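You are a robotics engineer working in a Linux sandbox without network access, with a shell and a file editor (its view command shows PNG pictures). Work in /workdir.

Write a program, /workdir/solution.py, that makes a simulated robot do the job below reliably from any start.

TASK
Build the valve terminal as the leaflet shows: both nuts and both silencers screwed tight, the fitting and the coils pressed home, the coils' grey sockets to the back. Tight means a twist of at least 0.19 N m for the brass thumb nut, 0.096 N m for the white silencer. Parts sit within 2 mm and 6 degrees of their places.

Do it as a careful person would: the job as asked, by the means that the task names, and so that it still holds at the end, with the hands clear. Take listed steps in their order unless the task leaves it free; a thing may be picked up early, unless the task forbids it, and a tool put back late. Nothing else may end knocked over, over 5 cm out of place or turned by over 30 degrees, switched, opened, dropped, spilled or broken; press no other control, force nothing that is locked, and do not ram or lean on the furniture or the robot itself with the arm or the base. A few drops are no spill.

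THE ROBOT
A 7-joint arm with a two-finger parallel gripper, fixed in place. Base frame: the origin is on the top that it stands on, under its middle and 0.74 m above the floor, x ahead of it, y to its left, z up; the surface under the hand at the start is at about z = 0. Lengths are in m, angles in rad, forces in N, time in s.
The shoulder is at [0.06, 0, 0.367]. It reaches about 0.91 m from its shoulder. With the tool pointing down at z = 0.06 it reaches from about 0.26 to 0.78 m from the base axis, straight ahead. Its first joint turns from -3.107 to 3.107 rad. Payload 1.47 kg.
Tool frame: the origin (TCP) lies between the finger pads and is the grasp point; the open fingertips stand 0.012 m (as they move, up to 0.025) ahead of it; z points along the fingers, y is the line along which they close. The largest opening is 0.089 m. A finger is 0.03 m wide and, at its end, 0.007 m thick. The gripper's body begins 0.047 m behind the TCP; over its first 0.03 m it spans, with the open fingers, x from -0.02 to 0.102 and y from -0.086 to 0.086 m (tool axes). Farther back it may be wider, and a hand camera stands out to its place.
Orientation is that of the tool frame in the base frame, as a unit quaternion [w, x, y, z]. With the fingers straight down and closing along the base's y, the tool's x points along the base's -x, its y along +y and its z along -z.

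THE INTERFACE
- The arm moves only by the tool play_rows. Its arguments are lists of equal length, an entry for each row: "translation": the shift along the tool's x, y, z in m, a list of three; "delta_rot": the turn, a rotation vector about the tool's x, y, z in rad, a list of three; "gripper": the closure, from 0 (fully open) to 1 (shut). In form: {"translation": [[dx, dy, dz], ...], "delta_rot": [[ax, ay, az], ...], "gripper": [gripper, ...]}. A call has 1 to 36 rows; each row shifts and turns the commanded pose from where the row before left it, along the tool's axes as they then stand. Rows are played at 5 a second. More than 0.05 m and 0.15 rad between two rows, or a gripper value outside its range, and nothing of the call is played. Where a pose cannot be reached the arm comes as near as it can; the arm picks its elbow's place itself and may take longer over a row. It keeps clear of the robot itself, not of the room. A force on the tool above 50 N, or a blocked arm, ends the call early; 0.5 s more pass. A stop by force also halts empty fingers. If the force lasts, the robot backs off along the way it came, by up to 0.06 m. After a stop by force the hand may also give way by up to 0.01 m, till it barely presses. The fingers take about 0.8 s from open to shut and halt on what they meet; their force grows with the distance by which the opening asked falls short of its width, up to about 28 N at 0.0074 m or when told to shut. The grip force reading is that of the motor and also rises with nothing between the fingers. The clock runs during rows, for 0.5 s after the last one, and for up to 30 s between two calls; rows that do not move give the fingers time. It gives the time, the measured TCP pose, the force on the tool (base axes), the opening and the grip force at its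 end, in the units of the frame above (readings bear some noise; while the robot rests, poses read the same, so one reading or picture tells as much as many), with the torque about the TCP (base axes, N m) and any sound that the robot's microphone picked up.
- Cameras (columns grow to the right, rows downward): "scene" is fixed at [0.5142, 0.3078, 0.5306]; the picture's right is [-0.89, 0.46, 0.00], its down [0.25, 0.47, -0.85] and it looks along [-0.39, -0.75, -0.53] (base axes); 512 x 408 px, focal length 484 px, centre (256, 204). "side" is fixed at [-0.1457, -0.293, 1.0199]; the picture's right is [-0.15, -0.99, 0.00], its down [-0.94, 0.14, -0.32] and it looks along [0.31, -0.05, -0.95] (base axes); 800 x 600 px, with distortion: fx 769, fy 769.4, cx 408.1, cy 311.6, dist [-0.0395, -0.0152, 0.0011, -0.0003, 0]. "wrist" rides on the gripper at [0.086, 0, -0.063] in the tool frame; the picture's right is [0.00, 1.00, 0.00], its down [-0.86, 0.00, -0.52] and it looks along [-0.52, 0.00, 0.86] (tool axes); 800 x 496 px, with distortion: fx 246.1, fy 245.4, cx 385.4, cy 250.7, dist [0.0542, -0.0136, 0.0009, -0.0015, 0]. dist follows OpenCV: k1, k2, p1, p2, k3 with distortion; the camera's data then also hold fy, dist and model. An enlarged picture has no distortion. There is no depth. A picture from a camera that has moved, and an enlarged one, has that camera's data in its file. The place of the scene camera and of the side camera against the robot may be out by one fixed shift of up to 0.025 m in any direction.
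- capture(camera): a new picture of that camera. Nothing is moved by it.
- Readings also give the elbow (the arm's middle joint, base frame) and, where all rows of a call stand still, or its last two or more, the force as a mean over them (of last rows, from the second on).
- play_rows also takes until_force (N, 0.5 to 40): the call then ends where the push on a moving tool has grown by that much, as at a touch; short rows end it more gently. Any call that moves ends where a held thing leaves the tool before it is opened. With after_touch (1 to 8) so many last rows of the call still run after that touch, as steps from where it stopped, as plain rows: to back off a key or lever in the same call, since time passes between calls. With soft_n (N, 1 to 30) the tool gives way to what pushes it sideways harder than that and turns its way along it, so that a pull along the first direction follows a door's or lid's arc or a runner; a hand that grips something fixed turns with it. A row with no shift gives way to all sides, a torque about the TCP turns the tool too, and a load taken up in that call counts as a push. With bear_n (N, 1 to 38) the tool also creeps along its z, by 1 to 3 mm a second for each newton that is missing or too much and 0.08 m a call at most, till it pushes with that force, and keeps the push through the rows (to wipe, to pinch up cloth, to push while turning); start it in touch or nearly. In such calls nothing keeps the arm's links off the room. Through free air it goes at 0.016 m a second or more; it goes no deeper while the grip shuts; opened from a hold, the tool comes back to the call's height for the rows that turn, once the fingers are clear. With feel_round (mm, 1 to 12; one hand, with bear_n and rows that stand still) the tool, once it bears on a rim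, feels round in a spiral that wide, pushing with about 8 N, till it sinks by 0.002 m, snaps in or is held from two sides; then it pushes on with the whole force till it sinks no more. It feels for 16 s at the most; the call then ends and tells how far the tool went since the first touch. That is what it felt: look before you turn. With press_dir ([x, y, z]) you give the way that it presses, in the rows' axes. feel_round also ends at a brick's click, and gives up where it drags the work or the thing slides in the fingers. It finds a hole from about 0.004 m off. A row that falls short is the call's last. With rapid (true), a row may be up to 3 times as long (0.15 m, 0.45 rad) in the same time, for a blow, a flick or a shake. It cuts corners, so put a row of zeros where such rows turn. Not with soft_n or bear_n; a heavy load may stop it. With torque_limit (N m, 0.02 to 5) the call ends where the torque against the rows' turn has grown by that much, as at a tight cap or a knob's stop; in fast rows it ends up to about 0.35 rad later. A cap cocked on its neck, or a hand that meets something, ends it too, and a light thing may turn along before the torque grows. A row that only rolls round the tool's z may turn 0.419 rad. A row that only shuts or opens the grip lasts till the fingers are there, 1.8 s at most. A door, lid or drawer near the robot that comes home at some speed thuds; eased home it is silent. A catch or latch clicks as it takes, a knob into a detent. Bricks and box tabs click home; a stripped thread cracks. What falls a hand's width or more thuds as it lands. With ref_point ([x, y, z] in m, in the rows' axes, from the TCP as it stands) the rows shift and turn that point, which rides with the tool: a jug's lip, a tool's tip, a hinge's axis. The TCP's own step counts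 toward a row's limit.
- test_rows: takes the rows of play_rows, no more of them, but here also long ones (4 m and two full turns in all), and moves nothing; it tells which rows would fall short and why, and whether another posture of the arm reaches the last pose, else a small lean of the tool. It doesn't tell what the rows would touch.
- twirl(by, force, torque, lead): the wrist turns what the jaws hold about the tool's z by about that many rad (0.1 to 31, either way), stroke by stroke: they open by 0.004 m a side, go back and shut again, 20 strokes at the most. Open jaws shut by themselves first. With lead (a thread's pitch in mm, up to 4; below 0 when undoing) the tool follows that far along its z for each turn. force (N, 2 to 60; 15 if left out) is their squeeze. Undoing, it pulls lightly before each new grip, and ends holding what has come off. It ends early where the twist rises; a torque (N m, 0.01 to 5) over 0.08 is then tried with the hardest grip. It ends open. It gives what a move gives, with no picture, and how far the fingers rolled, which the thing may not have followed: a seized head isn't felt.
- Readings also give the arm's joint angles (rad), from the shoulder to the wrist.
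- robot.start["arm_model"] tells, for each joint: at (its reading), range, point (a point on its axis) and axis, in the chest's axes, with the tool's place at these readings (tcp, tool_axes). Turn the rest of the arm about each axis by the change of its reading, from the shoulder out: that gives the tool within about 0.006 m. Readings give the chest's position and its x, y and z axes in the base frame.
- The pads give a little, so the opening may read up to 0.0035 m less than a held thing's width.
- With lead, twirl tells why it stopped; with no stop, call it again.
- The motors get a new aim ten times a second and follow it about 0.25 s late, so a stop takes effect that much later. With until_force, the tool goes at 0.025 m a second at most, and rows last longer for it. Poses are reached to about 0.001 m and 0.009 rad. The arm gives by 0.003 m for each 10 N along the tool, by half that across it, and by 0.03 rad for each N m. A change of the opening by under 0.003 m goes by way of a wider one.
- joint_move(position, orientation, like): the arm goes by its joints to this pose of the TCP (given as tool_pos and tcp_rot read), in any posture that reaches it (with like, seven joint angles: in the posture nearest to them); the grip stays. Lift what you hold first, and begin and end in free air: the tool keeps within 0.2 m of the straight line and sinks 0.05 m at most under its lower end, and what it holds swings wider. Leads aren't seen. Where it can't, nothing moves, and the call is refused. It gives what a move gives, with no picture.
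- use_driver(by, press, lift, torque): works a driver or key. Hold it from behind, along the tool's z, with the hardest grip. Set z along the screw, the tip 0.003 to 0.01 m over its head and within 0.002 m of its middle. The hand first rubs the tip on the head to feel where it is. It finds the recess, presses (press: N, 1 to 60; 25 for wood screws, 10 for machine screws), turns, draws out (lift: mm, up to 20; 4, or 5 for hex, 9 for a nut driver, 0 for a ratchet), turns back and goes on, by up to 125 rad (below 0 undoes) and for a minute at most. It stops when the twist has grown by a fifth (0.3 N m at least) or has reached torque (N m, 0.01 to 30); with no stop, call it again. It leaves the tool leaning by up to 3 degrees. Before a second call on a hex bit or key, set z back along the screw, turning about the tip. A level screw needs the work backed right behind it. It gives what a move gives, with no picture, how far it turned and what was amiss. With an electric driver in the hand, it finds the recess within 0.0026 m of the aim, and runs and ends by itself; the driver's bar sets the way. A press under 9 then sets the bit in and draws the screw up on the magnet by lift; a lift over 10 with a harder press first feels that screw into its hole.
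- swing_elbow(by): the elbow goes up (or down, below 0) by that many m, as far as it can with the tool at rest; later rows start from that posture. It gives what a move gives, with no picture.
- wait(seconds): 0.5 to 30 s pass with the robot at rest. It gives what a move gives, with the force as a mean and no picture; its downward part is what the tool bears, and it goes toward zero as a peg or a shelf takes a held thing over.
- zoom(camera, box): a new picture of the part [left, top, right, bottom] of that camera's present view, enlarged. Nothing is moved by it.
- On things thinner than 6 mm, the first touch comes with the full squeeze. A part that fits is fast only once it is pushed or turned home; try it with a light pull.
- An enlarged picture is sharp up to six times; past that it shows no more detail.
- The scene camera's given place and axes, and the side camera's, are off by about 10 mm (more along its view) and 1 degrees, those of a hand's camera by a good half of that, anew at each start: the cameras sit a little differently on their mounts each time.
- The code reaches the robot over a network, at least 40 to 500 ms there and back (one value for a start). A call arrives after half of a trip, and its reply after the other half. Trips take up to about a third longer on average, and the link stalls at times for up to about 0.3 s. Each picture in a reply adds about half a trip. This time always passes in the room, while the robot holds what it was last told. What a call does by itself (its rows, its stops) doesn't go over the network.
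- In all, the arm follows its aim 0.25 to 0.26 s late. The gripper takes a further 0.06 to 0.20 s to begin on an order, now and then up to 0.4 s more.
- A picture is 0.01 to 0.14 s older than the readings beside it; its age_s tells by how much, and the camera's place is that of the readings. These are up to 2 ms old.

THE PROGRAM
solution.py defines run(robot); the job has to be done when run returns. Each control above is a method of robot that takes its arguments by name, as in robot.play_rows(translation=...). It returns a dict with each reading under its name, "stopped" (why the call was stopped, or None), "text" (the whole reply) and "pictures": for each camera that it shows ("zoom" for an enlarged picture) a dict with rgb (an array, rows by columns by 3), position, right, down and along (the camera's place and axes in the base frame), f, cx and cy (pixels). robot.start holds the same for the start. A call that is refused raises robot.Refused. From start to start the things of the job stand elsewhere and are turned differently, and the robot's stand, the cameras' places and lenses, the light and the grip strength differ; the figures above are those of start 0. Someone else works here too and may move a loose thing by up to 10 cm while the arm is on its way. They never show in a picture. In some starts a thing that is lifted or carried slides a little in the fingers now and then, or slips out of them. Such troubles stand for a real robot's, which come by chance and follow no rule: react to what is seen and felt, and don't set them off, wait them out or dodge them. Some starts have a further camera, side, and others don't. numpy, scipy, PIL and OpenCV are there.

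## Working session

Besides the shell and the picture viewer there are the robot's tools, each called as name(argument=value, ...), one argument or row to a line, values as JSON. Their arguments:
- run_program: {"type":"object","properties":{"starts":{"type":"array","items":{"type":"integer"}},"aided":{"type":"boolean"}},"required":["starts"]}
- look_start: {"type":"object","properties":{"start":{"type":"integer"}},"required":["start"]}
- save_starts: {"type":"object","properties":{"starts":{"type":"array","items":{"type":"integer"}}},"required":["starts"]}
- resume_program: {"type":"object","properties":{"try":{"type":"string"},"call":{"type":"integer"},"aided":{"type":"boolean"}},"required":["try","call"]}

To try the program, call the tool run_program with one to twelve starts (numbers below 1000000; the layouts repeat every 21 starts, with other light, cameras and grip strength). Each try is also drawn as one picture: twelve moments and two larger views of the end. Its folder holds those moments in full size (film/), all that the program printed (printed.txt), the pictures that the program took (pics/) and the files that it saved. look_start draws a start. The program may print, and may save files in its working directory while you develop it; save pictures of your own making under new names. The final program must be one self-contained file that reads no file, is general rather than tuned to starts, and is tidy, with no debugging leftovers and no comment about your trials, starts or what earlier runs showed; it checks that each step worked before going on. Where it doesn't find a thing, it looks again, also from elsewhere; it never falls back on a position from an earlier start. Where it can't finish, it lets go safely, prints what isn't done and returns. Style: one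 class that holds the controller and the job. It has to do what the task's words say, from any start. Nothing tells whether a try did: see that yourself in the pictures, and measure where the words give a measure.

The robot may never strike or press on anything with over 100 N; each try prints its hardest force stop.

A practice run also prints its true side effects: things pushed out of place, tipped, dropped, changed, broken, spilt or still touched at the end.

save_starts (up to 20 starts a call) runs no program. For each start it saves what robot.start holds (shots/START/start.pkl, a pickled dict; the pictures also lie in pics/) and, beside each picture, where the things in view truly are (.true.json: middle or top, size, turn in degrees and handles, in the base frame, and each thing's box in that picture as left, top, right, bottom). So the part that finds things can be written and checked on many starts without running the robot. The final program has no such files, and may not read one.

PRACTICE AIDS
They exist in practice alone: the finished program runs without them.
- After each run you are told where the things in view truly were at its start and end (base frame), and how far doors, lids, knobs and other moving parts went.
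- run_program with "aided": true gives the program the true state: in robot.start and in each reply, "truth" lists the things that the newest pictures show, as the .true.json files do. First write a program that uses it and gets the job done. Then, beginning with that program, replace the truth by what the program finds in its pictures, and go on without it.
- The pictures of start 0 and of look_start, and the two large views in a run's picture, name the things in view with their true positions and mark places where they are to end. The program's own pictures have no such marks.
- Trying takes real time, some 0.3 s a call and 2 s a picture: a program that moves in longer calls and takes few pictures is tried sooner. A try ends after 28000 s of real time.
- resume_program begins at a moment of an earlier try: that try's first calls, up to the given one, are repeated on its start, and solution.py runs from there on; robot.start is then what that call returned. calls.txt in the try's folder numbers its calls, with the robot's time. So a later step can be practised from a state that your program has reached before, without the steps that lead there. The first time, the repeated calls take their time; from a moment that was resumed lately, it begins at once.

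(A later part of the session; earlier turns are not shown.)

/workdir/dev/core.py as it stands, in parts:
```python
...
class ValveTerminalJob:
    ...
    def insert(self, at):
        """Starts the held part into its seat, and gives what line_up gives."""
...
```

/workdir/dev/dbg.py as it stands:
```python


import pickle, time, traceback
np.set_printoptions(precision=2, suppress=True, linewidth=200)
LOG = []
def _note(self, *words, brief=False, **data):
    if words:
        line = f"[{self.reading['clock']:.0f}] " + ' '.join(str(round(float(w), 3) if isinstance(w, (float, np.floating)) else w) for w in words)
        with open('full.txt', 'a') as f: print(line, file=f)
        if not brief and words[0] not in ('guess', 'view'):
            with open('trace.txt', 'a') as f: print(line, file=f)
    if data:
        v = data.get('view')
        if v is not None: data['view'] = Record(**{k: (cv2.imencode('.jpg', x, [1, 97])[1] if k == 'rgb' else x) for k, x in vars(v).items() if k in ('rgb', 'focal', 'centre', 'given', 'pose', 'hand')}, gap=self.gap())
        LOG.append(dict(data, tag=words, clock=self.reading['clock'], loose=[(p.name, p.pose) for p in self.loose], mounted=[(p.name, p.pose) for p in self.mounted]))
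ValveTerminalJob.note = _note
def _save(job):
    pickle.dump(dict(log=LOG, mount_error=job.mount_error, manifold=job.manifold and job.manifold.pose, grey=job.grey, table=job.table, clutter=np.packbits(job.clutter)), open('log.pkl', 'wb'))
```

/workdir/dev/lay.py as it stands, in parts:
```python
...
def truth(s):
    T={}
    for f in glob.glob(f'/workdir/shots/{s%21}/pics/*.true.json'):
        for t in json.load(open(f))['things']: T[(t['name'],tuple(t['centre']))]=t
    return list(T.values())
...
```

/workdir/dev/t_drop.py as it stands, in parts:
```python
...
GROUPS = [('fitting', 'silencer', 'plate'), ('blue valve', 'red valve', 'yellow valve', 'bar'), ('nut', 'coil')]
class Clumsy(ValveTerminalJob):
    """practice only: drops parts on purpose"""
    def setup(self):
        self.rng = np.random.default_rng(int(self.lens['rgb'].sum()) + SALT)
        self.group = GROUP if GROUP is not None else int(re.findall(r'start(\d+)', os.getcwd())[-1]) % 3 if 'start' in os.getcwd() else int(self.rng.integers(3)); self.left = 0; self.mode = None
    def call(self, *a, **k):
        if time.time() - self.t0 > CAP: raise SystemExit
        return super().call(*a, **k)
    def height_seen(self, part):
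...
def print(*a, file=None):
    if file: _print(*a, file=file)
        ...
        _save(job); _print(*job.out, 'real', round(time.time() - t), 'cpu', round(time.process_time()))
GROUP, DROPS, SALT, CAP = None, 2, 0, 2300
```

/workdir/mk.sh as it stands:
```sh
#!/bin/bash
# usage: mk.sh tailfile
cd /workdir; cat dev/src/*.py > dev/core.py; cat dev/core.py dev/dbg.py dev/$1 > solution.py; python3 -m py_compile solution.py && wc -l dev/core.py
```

```bash
cd /workdir; cat dev/lay.py | head -20; python3 - <<'E'
import re
s=open('/workdir/dev/t_drop.py').read()
s=re.sub(r"self.group = GROUP if .*?; self.left = 0","self.group = ORDER[ticket() % len(ORDER)]; self.left = 0",s)
s=s.replace("GROUP, DROPS, SALT, CAP = None, 2, 0, 2300","ORDER, DROPS, SALT, CAP = (0, 1, 2), 2, 0, 2300")
s=s.replace("class Clumsy","""def ticket():
    for k in range(999):
        try: os.mkdir(f'/workdir/tmp/grp/{k}'); return k
        except FileExistsError: pass
class Clumsy""")
open('/workdir/dev/t_drop.py','w').write(s)
E
mkdir -p tmp/grp; python3 -c "
import sys; sys.path.insert(0,'/workdir/dev'); import lay
print([t for t in lay.truth(11) if 'coil' in t['name'] or 'silen' in t['name']][-3:])"; ./mk.sh t_drop.py
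```

```text
import json,glob,numpy as np,pickle
def truth(s):
    T={}
    for f in glob.glob(f'/workdir/shots/{s%21}/pics/*.true.json'):
        for t in json.load(open(f))['things']: T[(t['name'],tuple(t['centre']))]=t
    return list(T.values())
if __name__=='__main__':
  for s in range(20):
    T=truth(s); L=[t for t in T if t['name']=='leaflet']; R=[t for t in T if t['name']=='seal rest']
    st=pickle.load(open(f'/workdir/shots/{s}/start.pkl','rb')); w=st['pictures']['wrist']
    P=np.array([t['centre'][:2] for t in T if t['name'] not in('leaflet','seal rest')])*1e3
    if L:
        a=np.radians(L[0]['yaw']); c=np.array(L[0]['centre'][:2])*1e3; Q=(P-c)@np.array([[np.cos(a),-np.sin(a)],[np.sin(a),np.cos(a)]])
        print(s,len(P),'leaf',L[0]['yaw'],L[0]['size'],'rest',R and R[0]['yaw'],'x',Q[:,0].min().round(),Q[:,0].max().round(),'y',Q[:,1].min().round(),Q[:,1].max().round(),'f',round(w['f'],1),w['rgb'].shape,round(w['cx']),round(w['cy']))
    else: print(s,len(P),'no leaflet',w['rgb'].shape)
[{'name': 'black solenoid coil', 'centre': [0.006, -0.509, 0.013], 'size': [0.023, 0.034, 0.026], 'yaw': 57.0, 'tilt': 0, 'foot_top_z': [0.0, 0.026], 'box': [286, 189, 302, 203]}, {'name': 'white silencer', 'centre': [0.288, -0.561, 0.01], 'size': [0.02, 0.02, 0.043], 'yaw': -72.0, 'tilt': 93, 'foot_top_z': [-0.003, 0.023], 'box': [158, 199, 178, 210]}, {'name': 'white silencer', 'centre': [0.327, -0.348, 0.022], 'size': [0.02, 0.02, 0.043], 'yaw': 1.0, 'tilt': 0, 'foot_top_z': [0.0, 0.043], 'box': [162, 223, 174, 247]}]
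1810 dev/core.py
```

```bash
cd /workdir; ls; ls runs | tail -20; wc -l dev/src/*.py; cat dev/t_drop.py
```

```text
__pycache__
dev
mk.sh
pics
runs
shots
solution.py
start0
tmp
022_start3
023_start16
024_start11
024_start14
024_start16
024_start17
024_start19
024_start4
025_start0
025_start16
025_start17
025_start4
025_start6
025_start8
026_start1
026_start10
026_start13
026_start15
026_start18
026_start9
  303 dev/src/10_geo.py
  160 dev/src/20_see.py
  190 dev/src/30_find.py
   67 dev/src/35_grip.py
  379 dev/src/40_job.py
  213 dev/src/50_world.py
  254 dev/src/60_work.py
  244 dev/src/70_build.py
 1810 total
import os, re
GROUPS = [('fitting', 'silencer', 'plate'), ('blue valve', 'red valve', 'yellow valve', 'bar'), ('nut', 'coil')]
def ticket():
    for k in range(999):
        try: os.mkdir(f'/workdir/tmp/grp/{k}'); return k
        except FileExistsError: pass
class Clumsy(ValveTerminalJob):
    """practice only: drops parts on purpose"""
    def setup(self):
        self.rng = np.random.default_rng(int(self.lens['rgb'].sum()) + SALT)
        self.group = ORDER[ticket() % len(ORDER)]; self.left = 0; self.mode = None
    def call(self, *a, **k):
        if time.time() - self.t0 > CAP: raise SystemExit
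        return super().call(*a, **k)
    def height_seen(self, part):
        h = super().height_seen(part)
        if part.name == 'coil': self.note('TRUTH', self.snapped, [(t.get('tilt'), t['yaw'], t['centre']) for t in self.reading.get('truth') or [] if 'coil' in t['name'] and t['centre'][2] > .05])
        return h
    def drop(self, how):
        self.left -= 1; self.mode = None
        v = self.rng.normal(0, 7, 2) if how != 'hover' else self.rng.normal(0, 2.5, 2)
        self.opening = min(self.held.gap + 14, 88)
        row = self.aim[:3, :3].T @ np.r_[v, 0] / 1000
        self.note('DROP', how, self.held.name, (self.tool() @ self.held.grip)[:3, 3])
        self.play([row.tolist()] * 3, [[0, 0, 0]] * 3); self.aim = level(*3 * v) @ self.aim
        self.held.gap += 30; gap = self.held.gap - 30
        try: ValveTerminalJob.check_hold(self)
        finally: self.open_to(gap + 4)
    def pick(self, *a):
        super().pick(*a)
        self.mode = self.rng.choice(['lift', 'way', 'above', 'hover', 'hover']) if self.left and a[1].to_seat else None
    def jump(self, pose, joints):
        if self.held and self.mode == 'lift': self.drop('lift')
        far = norm((pose - self.aim)[:3, 3]) > 30
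        if self.held and self.mode == 'way' and far:
            q = self.joints() + (joints - self.joints()) * self.rng.uniform(.3, .95)
            super().jump(self.forward(q)[0], q); self.drop('way')
        return super().jump(pose, joints)
    def glide(self, place, **o):
        if self.held and self.mode in ('above', 'way') and o.get('until_force') == 6: self.drop('above')
        return super().glide(place, **o)
    def follow_slip(self):
        if self.mode == 'hover': self.drop('hover')
        return super().follow_slip()
    def build(self):
        self.setup(); out = self.out
        if not (self.keep_trying(self.locate_manifold) and self.keep_trying(self.survey)): return
        for name, at in LEAFLET:
            mine = name in GROUPS[self.group]
            if not mine and (name == 'silencer' or self.group == 0 or (self.group == 1 and name in GROUPS[2])): continue
            self.left = DROPS if mine else 0
            ok = self.keep_trying(self.mount_part, name, at, len(self.mounted))
            if mine or not ok: out.append(f'{name}:{"ok" if ok else "FAIL"}/{self.tries}')
            if not ok:
                self.keep_trying(self.let_go)
                if name not in ('fitting', 'silencer', 'nut', 'coil'): break
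_print = print
def print(*a, file=None):
    if file: _print(*a, file=file)
def run(robot):
    job = Clumsy(robot); job.t0 = t = time.time(); job.out = []
    try:
        job.build()
    except SystemExit:
        _print('CAP')
    except Exception:
        _print(traceback.format_exc()[-500:])
    finally:
        _save(job); _print(*job.out, 'real', round(time.time() - t), 'cpu', round(time.process_time()))
ORDER, DROPS, SALT, CAP = (0, 1, 2), 2, 0, 2300
```

```bash
cd /workdir; cat dev/src/50_world.py dev/src/60_work.py
```

```text
    # What is where

    def parts(self, name):
        return [part for part in self.loose + self.mounted if part.name == name]

    def missing(self, name):
        return KINDS[name].count - len(self.parts(name)) - bool(self.held and self.held.name == name)

    def things(self, *but):
        return [thing for thing in [self.manifold, self.stand] + self.loose + self.mounted
                if not any(thing is other for other in but)]

    def forget(self, part):
        self.loose = [other for other in self.loose if other is not part]
        self.last_seen[part.name] = [part.pose[:2, 3]]

    def survey(self):
        """Looks over the whole table, and then closer wherever a missing part might be."""
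        spots = [(-375, -140), (-375, 140), (-125, 140), (-125, -140), (125, -140), (125, 140), (375, 140), (375, -140)]
        views = [self.overlook(moved(self.manifold.pose, (*spot, 0))[:2], 660, CRUISE + 60) for spot in spots]
        self.hunches, visited = [], []
        self.take_in([view for view in views if view], sure=1.4)
        while len(visited) < 12 and any(map(self.missing, PARTS)):
            spots = [part.pose[:2, 3] for _, part in sorted(self.hunches, key=lambda hunch: -hunch[0])
                     if self.missing(part.name) and self.has_room(part)] + self.unexplained()
            spots = [spot for spot in spots if all(norm(spot - other) > 50 for other in visited)]
            if not spots:
                break
            visited.append(spots[0])
            self.look_over(spots[0], 300, 220)

    def look_over(self, spot, width, height, turn=0, thorough=False):
        view = self.overlook(spot, width, height, turn)
        if view:
            self.take_in([view], 1.08 if turn else 1.2, thorough)

    def unexplained(self):
        """The small patches on the table that belong to nothing known."""
        clutter = cv2.morphologyEx(np.uint8(self.clutter), cv2.MORPH_OPEN, disc(2))
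        _, _, sizes, middles = cv2.connectedComponentsWithStats(clutter)
        return [moved(inv(self.chart), (*middle, 0))[:2] for middle, area in zip(middles, sizes[:, 4])
                if 40 < area < 12000 and (np.abs(middle - CHART_ORIGIN) < (560, 330)).all()]

    def take_in(self, views, sure=1.2, thorough=False):
        """Brings the list of loose parts and the chart of the table up to date with these views."""
        plans = [plan_view(view, self.chart, self.grey, self.table) for view in views]
        for plan in plans:
            self.note('view', view=plan.source)
            explain(plan, self.things(), [])
        for part in self.loose:
            if plans and not self.still_there(part, plans):
                self.forget(part)
        self.search(plans, FURNITURE, 1)
        if len(plans) > 1:
            self.search(plans, PARTS, sure)
        self.search(plans, PARTS, sure, tumbled=True)
        if thorough:
            self.search(plans, PARTS, sure, tumbled=True, on_top=True)
        free, shown = np.zeros((2, *self.clutter.shape), bool)
        for plan in plans:
            explain(plan, self.things(), [])
            shown[plan.window] |= plan.valid & ~plan.known
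            free[plan.window] |= (plan.ground > 76) & ~plan.known
            self.clutter[plan.window][plan.known & plan.valid] = False
        self.clutter[shown] = ~free[shown]

    def still_there(self, part, plans):
        corners = moved(part.pose, corners_of(part.solids))
        plan = min(plans, key=lambda plan: obliqueness(plan, corners))
        if obliqueness(plan, corners) > .8 or covered(corners, plan.pose[:3, 3], self.things(part)).mean() > .3:
            return True
        score, part.pose = likeness(plan, part, 4)
        self.note('still', part.name, score) if score < .6 else None
        return score > .5

    def floor_at(self, spot):
        """The height of what a part would lie on at this spot."""
        tops = [0]
        for thing in [self.manifold] + self.parts('rest') + self.parts('holder') + self.mounted:
            if (np.abs(moved(inv(thing.pose), spot))[:2] < thing.solids[0].corners.max(0)[:2]).all():
                tops.append(thing.pose[2, 3] + (DECK if thing is self.manifold else top_of(thing.solids)))
        return max(tops)

    def search(self, plans, names, least, tumbled=False, on_top=False):
        """Looks for those parts that are missing, on the table or else on and against the manifold."""
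        names, guesses = [name for name in names if self.missing(name)], []
        for plan in plans if names else []:
            explain(plan, self.things(), self.things(self.manifold) if on_top else self.things())
            for name in names:
                colour, size, mark, reach = KINDS[name].mark
                pixels = seeds(plan, colour, size)
                if on_top and colour in ('grey', 'white'):
                    spots = lattice(np.arange(-135, 136, 30), (-45, -15, 15, 45), [DECK + 10])
                    pixels, reach = project(plan, moved(self.manifold.pose, spots)), max(reach, 16)
                for pixel in pixels:
                    spot = onto_plane(plan, [pixel], mark[2])[0]
                    settled = any(merit > 1.5 and norm((moved(part.pose, mark) - spot)[:2]) < reach
                                  for merit, part in guesses if part.name == name)
                    if not settled and obliqueness(plan, spot + lattice((-15, 15), (-15, 15), [0])) < .85:
                        guesses += self.guess(plan, name, pixel, self.floor_at(spot), tumbled, reach)
        for merit, part in sorted(guesses, key=lambda guess: -guess[0]):
            if self.missing(part.name) and self.has_room(part):
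                if merit > least:
                    self.loose.append(part)
                    self.note('found', part.name, merit, part.pose[:3, 3], part.pose[2, 2])
                elif merit > .9 and part.name in PARTS:
                    self.hunches.append((merit, part))

    def has_room(self, part):
        """Whether a part could lie there without being inside something else."""
        peers = [other for other in self.loose if (other.name in FURNITURE) == (part.name in FURNITURE)]
        return not (any(engulfs(thing, part, 0) for thing in [self.manifold] + self.mounted)
                    or any(engulfs(other, part, 5) or engulfs(part, other, 5) for other in peers))

    def guess(self, plan, name, pixel, floor, tumbled, reach):
        """Each way that a part could lie or lean at this pixel, with its merit by colours and edges."""
        kind, guesses = KINDS[name], []
        for tumble in (UPRIGHT, *kind.tumbles) if tumbled else [UPRIGHT]:
            score, pose = match(plan, name, pixel, floor, tumble, reach)
            if score > .48 and obliqueness(plan, moved(pose, corners_of(kind.solids))) < 1:
                part = Record(name=name, solids=kind.solids, pose=pose)
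                starts = variants(part, plan.pose[:3, 3], [0], [.35] if tumbled and score > .55 else [])
                part.pose, support = best_of(fit(start, [plan.source], self.things(), freedom_of(name, start.pose))
                                             for start in starts)
                score = max(score, likeness(plan, part, 1)[0]) if tumbled else score
                self.note('guess', name, tumble, part.pose[:3, 3], part.pose[2, 2], score, support)
                guesses.append((score + support - .1 * (part.pose[2, 2] < .99), part))
        return guesses

    def find(self, name):
        """A loose part of this sort, freshly seen from above, and that view. One that is missing is looked for first."""
        places = self.places_to_look(name)
        for _ in range(30):
            if self.missing(name) > 0:
                place = next(places, None)
                if place is None:
                    break
                self.look_over(*place, thorough=True)
            else:
                part = min((part for part in self.loose if part.name == name), key=self.distance_from_manifold)
                view = self.inspect(part)
                if view:
                    return part, view
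        raise LookupError(f'a {name} was not found')

    def places_to_look(self, name):
        """Where a part was last, what is unexplained and the manifold; after a new survey all again, from the side."""
        lasts = self.last_seen.get(name, [self.manifold.pose[:2, 3]])
        for turn in (0, 1.6):
            for spot in lasts:
                yield spot, 480, 320, turn
            for spot in sorted(self.unexplained(), key=lambda spot: norm(spot - lasts[-1]))[:6]:
                if turn or norm(spot - lasts[-1]) < 250:
                    yield spot, 300, 220, turn
            for x in (-80, 80):
                yield moved(self.manifold.pose, (x, 0, 0))[:2], 320, 240, turn
            if not turn:
                self.survey()
                yield self.manifold.pose[:2, 3], 500, 350, -1.6

    def distance_from_manifold(self, part):
        middle = moved(inv(self.manifold.pose) @ part.pose, middle_of(part.solids))
        return norm(np.maximum(np.abs(middle[:2]) - (140, 34), 0))

    def inspect(self, part):
        """Looks at a part from close above and refines its pose; forgets it if it is not what lies there."""
        view = self.overlook(moved(part.pose, middle_of(part.solids))[:2], 290, 200)
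        if view is None:
            raise RuntimeError(f'the {part.name} could not be viewed')
        self.take_in([view])
        if any(part is other for other in self.loose):
            part.pose, support = best_of(fit(start, [view], self.things(part), freedom_of(part.name, part.pose))
                                         for start in slid_along(part))
            self.note('inspect', part.name, part.pose[:3, 3], support, view=view, pose=part.pose, name=part.name)
            on_table = part.pose[2, 2] > .998 and abs(part.pose[2, 3]) < 2 and self.distance_from_manifold(part) > 15
            if support < (.6 if on_table else .8):
                support = self.triangulate(part, view)
            if support > .35:
                return view
            self.forget(part)
            self.take_in([view], thorough=True)
        return None

    def triangulate(self, part, view):
        """Finds how a part lies, its height and its lean with a second picture from the side; tells how well both fit."""
        middle, eye, others = moved(part.pose, middle_of(part.solids)), view.pose[:3, 3], self.things(part)
        aside = np.cross(UP, unit(middle - (*SHOULDER, 0)))[:2] * np.sign(-azimuth_of(middle))
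        views = [view, self.look_at(part)] if self.hover_over(eye[:2] + 80 * aside, 200) else [view]
        plan = plan_view(view, self.chart, self.grey, self.table)
        explain(plan, others, self.things(part, self.manifold))
        _, _, mark, reach = KINDS[part.name].mark
        mark = moved(part.pose, mark)
        rivals = self.guess(plan, part.name, project(plan, mark), self.floor_at(mark), True, reach)
        freedom = np.maximum(freedom_of(part.name, part.pose, 3), (0, 0, 0, .05, .05, 0))

        def refined(start, rises, tilts):
            pose, support = best_of(fit(one, views, others, freedom) for one in variants(start, eye, rises, tilts))
            found = Record(name=part.name, solids=part.solids, pose=pose)
            self.note('rival', pose[:3, 3], pose[2, :3], support, likeness(plan, found, 1)[0], brief=True)
            return found, support + .5 * likeness(plan, found, 1)[0] + .05 * (pose[2, 2] > .998), support

        found = best_of(refined(start, (0, 7, -7, -15), []) for start in [part] + [rival for _, rival in rivals])[0]
        for rises, tilts in (((0, 5, -5, 10, -10), (.22, .44)), ((0, 3, -3), [.15])):
            found, _, support = refined(found, rises, tilts)
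        upright = found.pose[2, 2] > .998
        part.pose = level(*found.pose[:3, 3], yaw_of(found.pose)) if upright else found.pose
        lowest = min(moved(part.pose, corners_of(part.solids)), key=lambda corner: corner[2])
        afloat = min(lowest[2], lowest[2] - self.floor_at(lowest), key=abs)
        if abs(afloat) < (2 if upright else 6):
            part.pose = frame((middle - eye) * afloat / (eye - middle)[2]) @ part.pose
        self.note('stereo', part.name, part.pose[:3, 3], np.degrees(np.arccos(found.pose[2, 2])), support, view=views[-1], pose=part.pose, name=part.name)
        return support

    # Planning

    def hand_fits(self, fingers_relief, palm_relief, hand, width, room, margin):
        """Whether the hand has room at this pose, both open and shut on a part."""
        return (self.depth_in(palm_relief(6), moved(hand, PALM_POINTS)) < -3
                and all(self.depth_in(fingers_relief(margin), moved(hand, finger_points(round(gap)))) < -.4
                        for gap in (width + 2 * room, width)))

    def seating(self, relief, name, at, grip, width, strict=False):
        """The best seat pose for a part held like this and the room that the fingers have to open there, or None.

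        Planning is strict, so that the grip may come out a little different.
        """
        kind, options = KINDS[name], []
        early = 3.5 if kind.snaps or kind.torque else min(kind.entered - kind.seated + .5, 6.3)
        for yaw in np.arange(0, 2 * np.pi - .01, kind.period or np.pi / 8):
            seat = level(*at, kind.seated, yaw)
            hand = raised(self.manifold.pose @ seat @ inv(grip), early + 1.5 * (not strict))
            twist = abs(wrap(yaw_of(hand) - azimuth_of(hand[:3, 3])))
            options += [(cost + twist, seat, hand, room, margin) for cost, room, margin in LEEWAYS[:3 - strict]]
        for _, seat, hand, room, margin in sorted(options, key=lambda option: option[0]):
            if self.hand_fits(relief, relief, hand, width, room, margin) and self.reachable(relief, hand, width):
                return seat, room
        return None

    def plan(self, part, at=None, *ignored):
        """The best grasp of a part, or None. It serves to seat the part, or else to set it down elsewhere.

        A part is set down as few quarter turns from upright as can be, so a toppled one comes up step by step.
        """
        kind, around, whole = KINDS[part.name], self.relief(part, *ignored), self.relief(*ignored)
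        if at and not any(self.seating(around, part.name, at, inv(grasp.hand), grasp.hold.width, strict=True)
                          for _, grasp in grasps(Record(name=part.name, pose=np.eye(4)))
                          if grasp.hand[2, 2] < -.999):
            return None
        options, beyond = [], set()
        for cost, grasp in grasps(part):
            grasp.grip = gripped(part, grasp.hand, grasp.hold)
            lean = abs(np.degrees(np.arctan2(grasp.grip[0, 2], -grasp.grip[2, 2])))
            uses = [(False, quarters) for quarters in range(3) if abs(lean - 90 * quarters) < 62]
            if grasp.hold.axis == 2:
                uses = [(False, END_TO_END)]
            if at and part.pose[2, 2] > .998 and not grasp.roll and not (kind.torque and (grasp.side or lean > 2.5)):
                uses.append((True, -1))
            cost += 6 * sum(norm(grasp.hand[:3, :3] - hand[:3, :3]) < .7 and norm(grasp.hand - hand) < 20
                            for hand in self.failed_grasps)
            options += [(cost + extra + 10 * quarters + 2 * max(quarters, 0), grasp, to_seat, quarters, room, margin)
                        for to_seat, quarters in uses for extra, room, margin in LEEWAYS]
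        for cost, grasp, to_seat, quarters, room, margin in sorted(options, key=lambda option: option[0]):
            bearing, width = grasp.hand[:3, :3].tobytes(), grasp.hold.width
            if bearing in beyond or not self.hand_fits(around, whole, grasp.hand, width, room, margin):
                continue
            drop = sag(rested(part.solids, grasp.grip, quarters), round(width))
            if not to_seat and drop > (8 if quarters or part.name == 'plate' else -.6):
                continue
            if not self.reachable(whole, grasp.hand, width + 2 * room):
                beyond.add(bearing)
            elif not to_seat or self.seating(around, part.name, at, grasp.grip, width, strict=True):
                self.note('plan', part.name, cost, quarters, 'pitch', np.degrees(np.arcsin(grasp.hand[2, 0])), 'roll', grasp.roll, 'side', grasp.side, 'room', room, 'width', width)
                return Record(to_seat=to_seat, quarters=max(quarters, 0), room=room, **vars(grasp))
        return None

    def resting_hand(self):
        """The hand's pose that rests what it holds on the origin, or has it as low as the fingers allow."""
        hand = rested(self.held.solids, self.held.grip, self.held.quarters)
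        return raised(hand, max(0, *(sag(hand, round(self.held.hold.width + room)) for room in (0, 14))))

    def free_spots(self):
        """Poses of the hand for setting what it holds down on open table, first where it can be taken up well."""
        relief, held, resting = self.relief(), self.held, self.resting_hand()
        space = cv2.distanceTransform(np.uint8(relief(1) == 0), cv2.DIST_L2, 3)
        size, options = np.ptp(corners_of(held.solids), axis=0)[:2].max() / 2, []
        for x, y in lattice(np.arange(-400, 401, 25), np.arange(-275, 151, 25)):
            spot = moved(self.manifold.pose, (x, y, 0))
            room = space[CHART_ORIGIN[1] + y, CHART_ORIGIN[0] + x] - size
            if room > 15:
                cost = (max(0, abs(norm(spot[:2] - SHOULDER) - 440) - 70) + 2 * max(0, 60 - room)
                        + .15 * np.hypot(x, y) + .15 * norm(spot[:2] - self.aim[:2, 3]))
                options += [(cost + 25 * abs(turn), level(*spot, azimuth_of(spot) + turn) @ resting)
                            for turn in (0, .8, -.8, 1.6, -1.6)]
        width, poorer = held.hold.width, []
        for _, hand in sorted(options, key=lambda option: option[0])[:600]:
            if self.hand_fits(relief, relief, raised(hand, 1.5), width, 7, 3) and self.reachable(relief, hand, width):
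                then = held.quarters and self.plan(Record(name=held.name, solids=held.solids, pose=hand @ held.grip))
                if not held.quarters or (then and then.quarters < held.quarters) or len(poorer) > 20:
                    yield hand
                else:
                    poorer.append(hand)
        yield from poorer

    # Handling

    def pick(self, part, grasp, overview):
        """Looks again from just above the part, shuts the fingers on it and notes how it sits in them."""
        hold, kind = grasp.hold, KINDS[part.name]
        self.failed_grasps.append(grasp.hand)
        top = moved(part.pose, corners_of(part.solids))[:, 2].max()
        self.open_to(hold.width + 2 * grasp.room)
        hover = raised(grasp.hand, top + 5 + sag(grasp.hand, round(self.opening)))
        if not self.travel(hover):
            raise RuntimeError(f'the {part.name} could not be reached that way')
        self.lower_to(hover)
        point = moved(part.pose, hold.point)
        view = self.look_at(part)
        pose, support = fit(part, [overview, view], self.things(part), freedom_of(part.name, part.pose, 1))
        self.note('near', part.name, (pose - part.pose)[:3, 3], support, view=view, pose=pose, name=part.name)
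        if support < .3:
            raise RuntimeError(f'the {part.name} is not where it was')
        spin = turn_of(pose @ inv(part.pose))[2] if kind.period or pose[2, 2] ** 2 < .9 else 0
        hand = nudged(grasp.hand, np.r_[moved(pose, hold.point) - point, 0, 0, spin], point)
        part.pose = pose
        self.settle(raised(hand, hover[2, 3] - hand[2, 3]), .15 * grasp.room)
        self.lower_to(raised(hand, 1.5))
        self.settle(hand, .45 if kind.torque and grasp.to_seat else .9)
        if hold.bite < .9:
            self.open_to(hold.width + 5)
            self.rise(-5, step=.4, until_force=2)
        self.open_to(hold.width - 10)
        self.stay(3)
        if not -4 < self.gap() - hold.width < 2:
            self.open_to(hold.width + 2 * grasp.room)
            raise RuntimeError(f'the fingers did not shut properly on the {part.name}')
        self.forget(part)
        self.held = Record(name=part.name, solids=part.solids, grip=gripped(part, self.tool(), hold), hold=hold,
                           gap=self.gap(), quarters=grasp.quarters, spot=point[:2])
        self.note('held', part.name, self.held.grip[:3, 3], 'gap', self.gap())
        self.failed_grasps.pop()

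    def follow_slip(self):
        """Looks at the held part and updates the grip if it has slid. Gives the view and how well it shows the grip."""
        held = self.held
        view = self.look_at(body(held.solids, self.tool() @ held.grip))

        def fitted(drop, lean, **options):
            start = nudged(held.grip, np.r_[-drop * view.hand[2, :3], 0, lean, 0], moved(held.grip, held.hold.point))
            pose, support = fit(body(held.solids, view.hand @ start), [view], self.things(),
                                (.5, .1, 2, .002, .04, .002), view.hand[:3, :3], crosswise=True, **options)
            return inv(view.hand) @ pose, support - .4 * abs(turn_of(inv(view.hand @ held.grip) @ pose)).max()

        _, steady = fitted(0, 0, reaches=(.8, .6))
        self.note('steady', steady, view=view, pose=view.hand @ held.grip, name=held.name)
        if steady < .55:
            leans = 0, .15, -.15, .3, -.3, .45, -.45
            grip, support = best_of(fitted(*slip) for slip in product((0, 3, 6, 9, 13), leans))
            self.note('slid?', (grip - held.grip)[:3, 3], turn_of(grip @ inv(held.grip)) * 57.3, support, view=view, pose=view.hand @ grip, name=held.name)
            if support > steady + .15:
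                self.note('SLIP')
                held.grip = grip
        return view, steady

    def release(self, room):
        held, self.held = self.held, None
        self.last_seen[held.name] = [held.spot]
        self.open_to(held.hold.width + 2 * room)
        self.stay(2)

    def set_down(self):
        """Puts what the hand holds on a free spot."""
        held = self.held
        if not any(self.travel(raised(hand, 15)) for hand in islice(self.free_spots(), 0, 40, 1 + self.tries)):
            raise RuntimeError('no free spot could be reached')
        self.follow_slip()
        hand = level(0, 0, 0, yaw_of(self.aim)) @ self.resting_hand()
        hand[:2, 3] = self.aim[:2, 3]
        self.settle(raised(hand, self.aim[2, 3] - hand[2, 3]), 2)
        if self.glide(hand[:3, 3] + 5 * UP, step=4, until_force=4):
            self.rise(-9, step=1, until_force=2.5)
        pose = self.tool() @ held.grip
        self.note('set down', held.name, pose[:3, 3], pose[2, 2])
        self.release(7)
        pose = raised(pose, -moved(pose, corners_of(held.solids))[:, 2].min())
        self.loose.append(Record(name=held.name, solids=held.solids, pose=pose))

    def shoves(self, part):
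        """Poses from which the shut fingers can push a part toward more room, each with its direction, best first."""
        around, whole = self.relief(part), self.relief()
        points = moved(part.pose, skin(broad(part.solids), 6))
        middle, low, high = points.mean(0), points[:, 2].min(), points[:, 2].max()
        space = np.minimum(cv2.distanceTransform(np.uint8(around(1) < low + 4), cv2.DIST_L2, 3), 35)
        options = []
        for angle in np.arange(24) * np.pi / 12:
            way = level(0, 0, 0, angle)[:3, 0]
            ahead = points + SHOVE * way
            snag = sum(max(0, self.depth_in(around(1), points + far * way)) for far in np.linspace(6, SHOVE, 4))
            cost = (snag / 4 - self.charted(space, ahead).mean()
                    + .1 * abs(norm(ahead.mean(0)[:2] - SHOULDER) - 440) + 6 * self.chance.random())
            options += [(cost + abs(side) / 4 + abs(pitch) * 8 + 2 * rank + (turn % 2 == 0), angle, side, z, turn, pitch)
                        for side, (rank, z), turn, pitch in product((0, 8, -8, 16, -16), enumerate(
                            (min(low + 5, middle[2] - 1), middle[2], high - 4)), range(4), (0, .45, -.45))]
        for _, angle, side, z, turn, pitch in sorted(options)[:2500]:
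            course = level(*middle[:2], z, angle)
            starts = (hand_frame(moved(course, (-back, side, 0)), angle + turn * np.pi / 2, pitch)
                      @ frame((0, 0, -tip_ahead(0))) for back in range(12, 105, 4))
            start = next((hand for hand in starts if self.hand_fits(whole, whole, hand, 0, 0, 2)), None)
            if start is not None:
                hands = [frame(far * course[:3, 0]) @ start for far in np.linspace(0, SHOVE + 4, 6)]
                if (all(self.hand_fits(around, around, hand, 0, 0, 1) for hand in hands)
                        and self.reachable(whole, start, 0) and self.posture(hands[-1]) is not None):
                    yield start, hands[-1][:3, 3]

    def shove(self, part):
        """Pushes a part that cannot be gripped where it lies."""
        for start, end in islice(self.shoves(part), 3):
            self.open_to(0)
            if self.travel(start):
                self.note('SHOVE', part.name, start[:3, 3], end, yaw_of(start), start[2, 0])
                self.lower_to(raised(start, 45))
                self.settle(raised(start, min(45, self.aim[2, 3] - start[2, 3])), .8)
                self.lower_to(start)
                self.glide(end, step=2.5, until_force=8)
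                self.glide(self.aim[:3, 3] + 3 * unit(start[:3, 3] - end))
                self.forget(part)
                return

    def move_aside(self, part):
        view = self.inspect(part)
        grasp = self.plan(part) if view else None
        if grasp:
            self.pick(part, grasp, view)
            self.set_down()
        elif view:
            self.shove(part)

    def fetch(self, name, at):
        """Takes a part in a grip that suits its seat, setting it down between and moving others aside if need be.

        If there is no way although every part is accounted for, larger unnamed patches are taken for shadows.
        """
        for _ in range(7):
            part, view = self.find(name)
            others = [other for other in self.loose if other is not part and other.name not in FURNITURE]
            blocker = next((other for other in others
                            if self.distance_from_manifold(other) == 0 and other.pose[2, 3] > 20), None)
            grasp = None if blocker else self.plan(part, at)
            if grasp:
                self.pick(part, grasp, view)
                if grasp.to_seat:
                    return
                self.set_down()
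                continue
            near = [other for other in others
                    if norm((other.pose - part.pose)[:2, 3]) < 130 or self.distance_from_manifold(other) < 50]
            blocker = blocker or next((other for other in near if self.plan(part, at, other)), None)
            if blocker:
                self.move_aside(blocker)
            elif not self.plan(part):
                self.shove(part)
            else:
                break
        self.survey()
        if not any(map(self.missing, PARTS)):
            self.shadow_size = min(3 * self.shadow_size, 3000)
        raise RuntimeError(f'no way was found to take the {name}')
```

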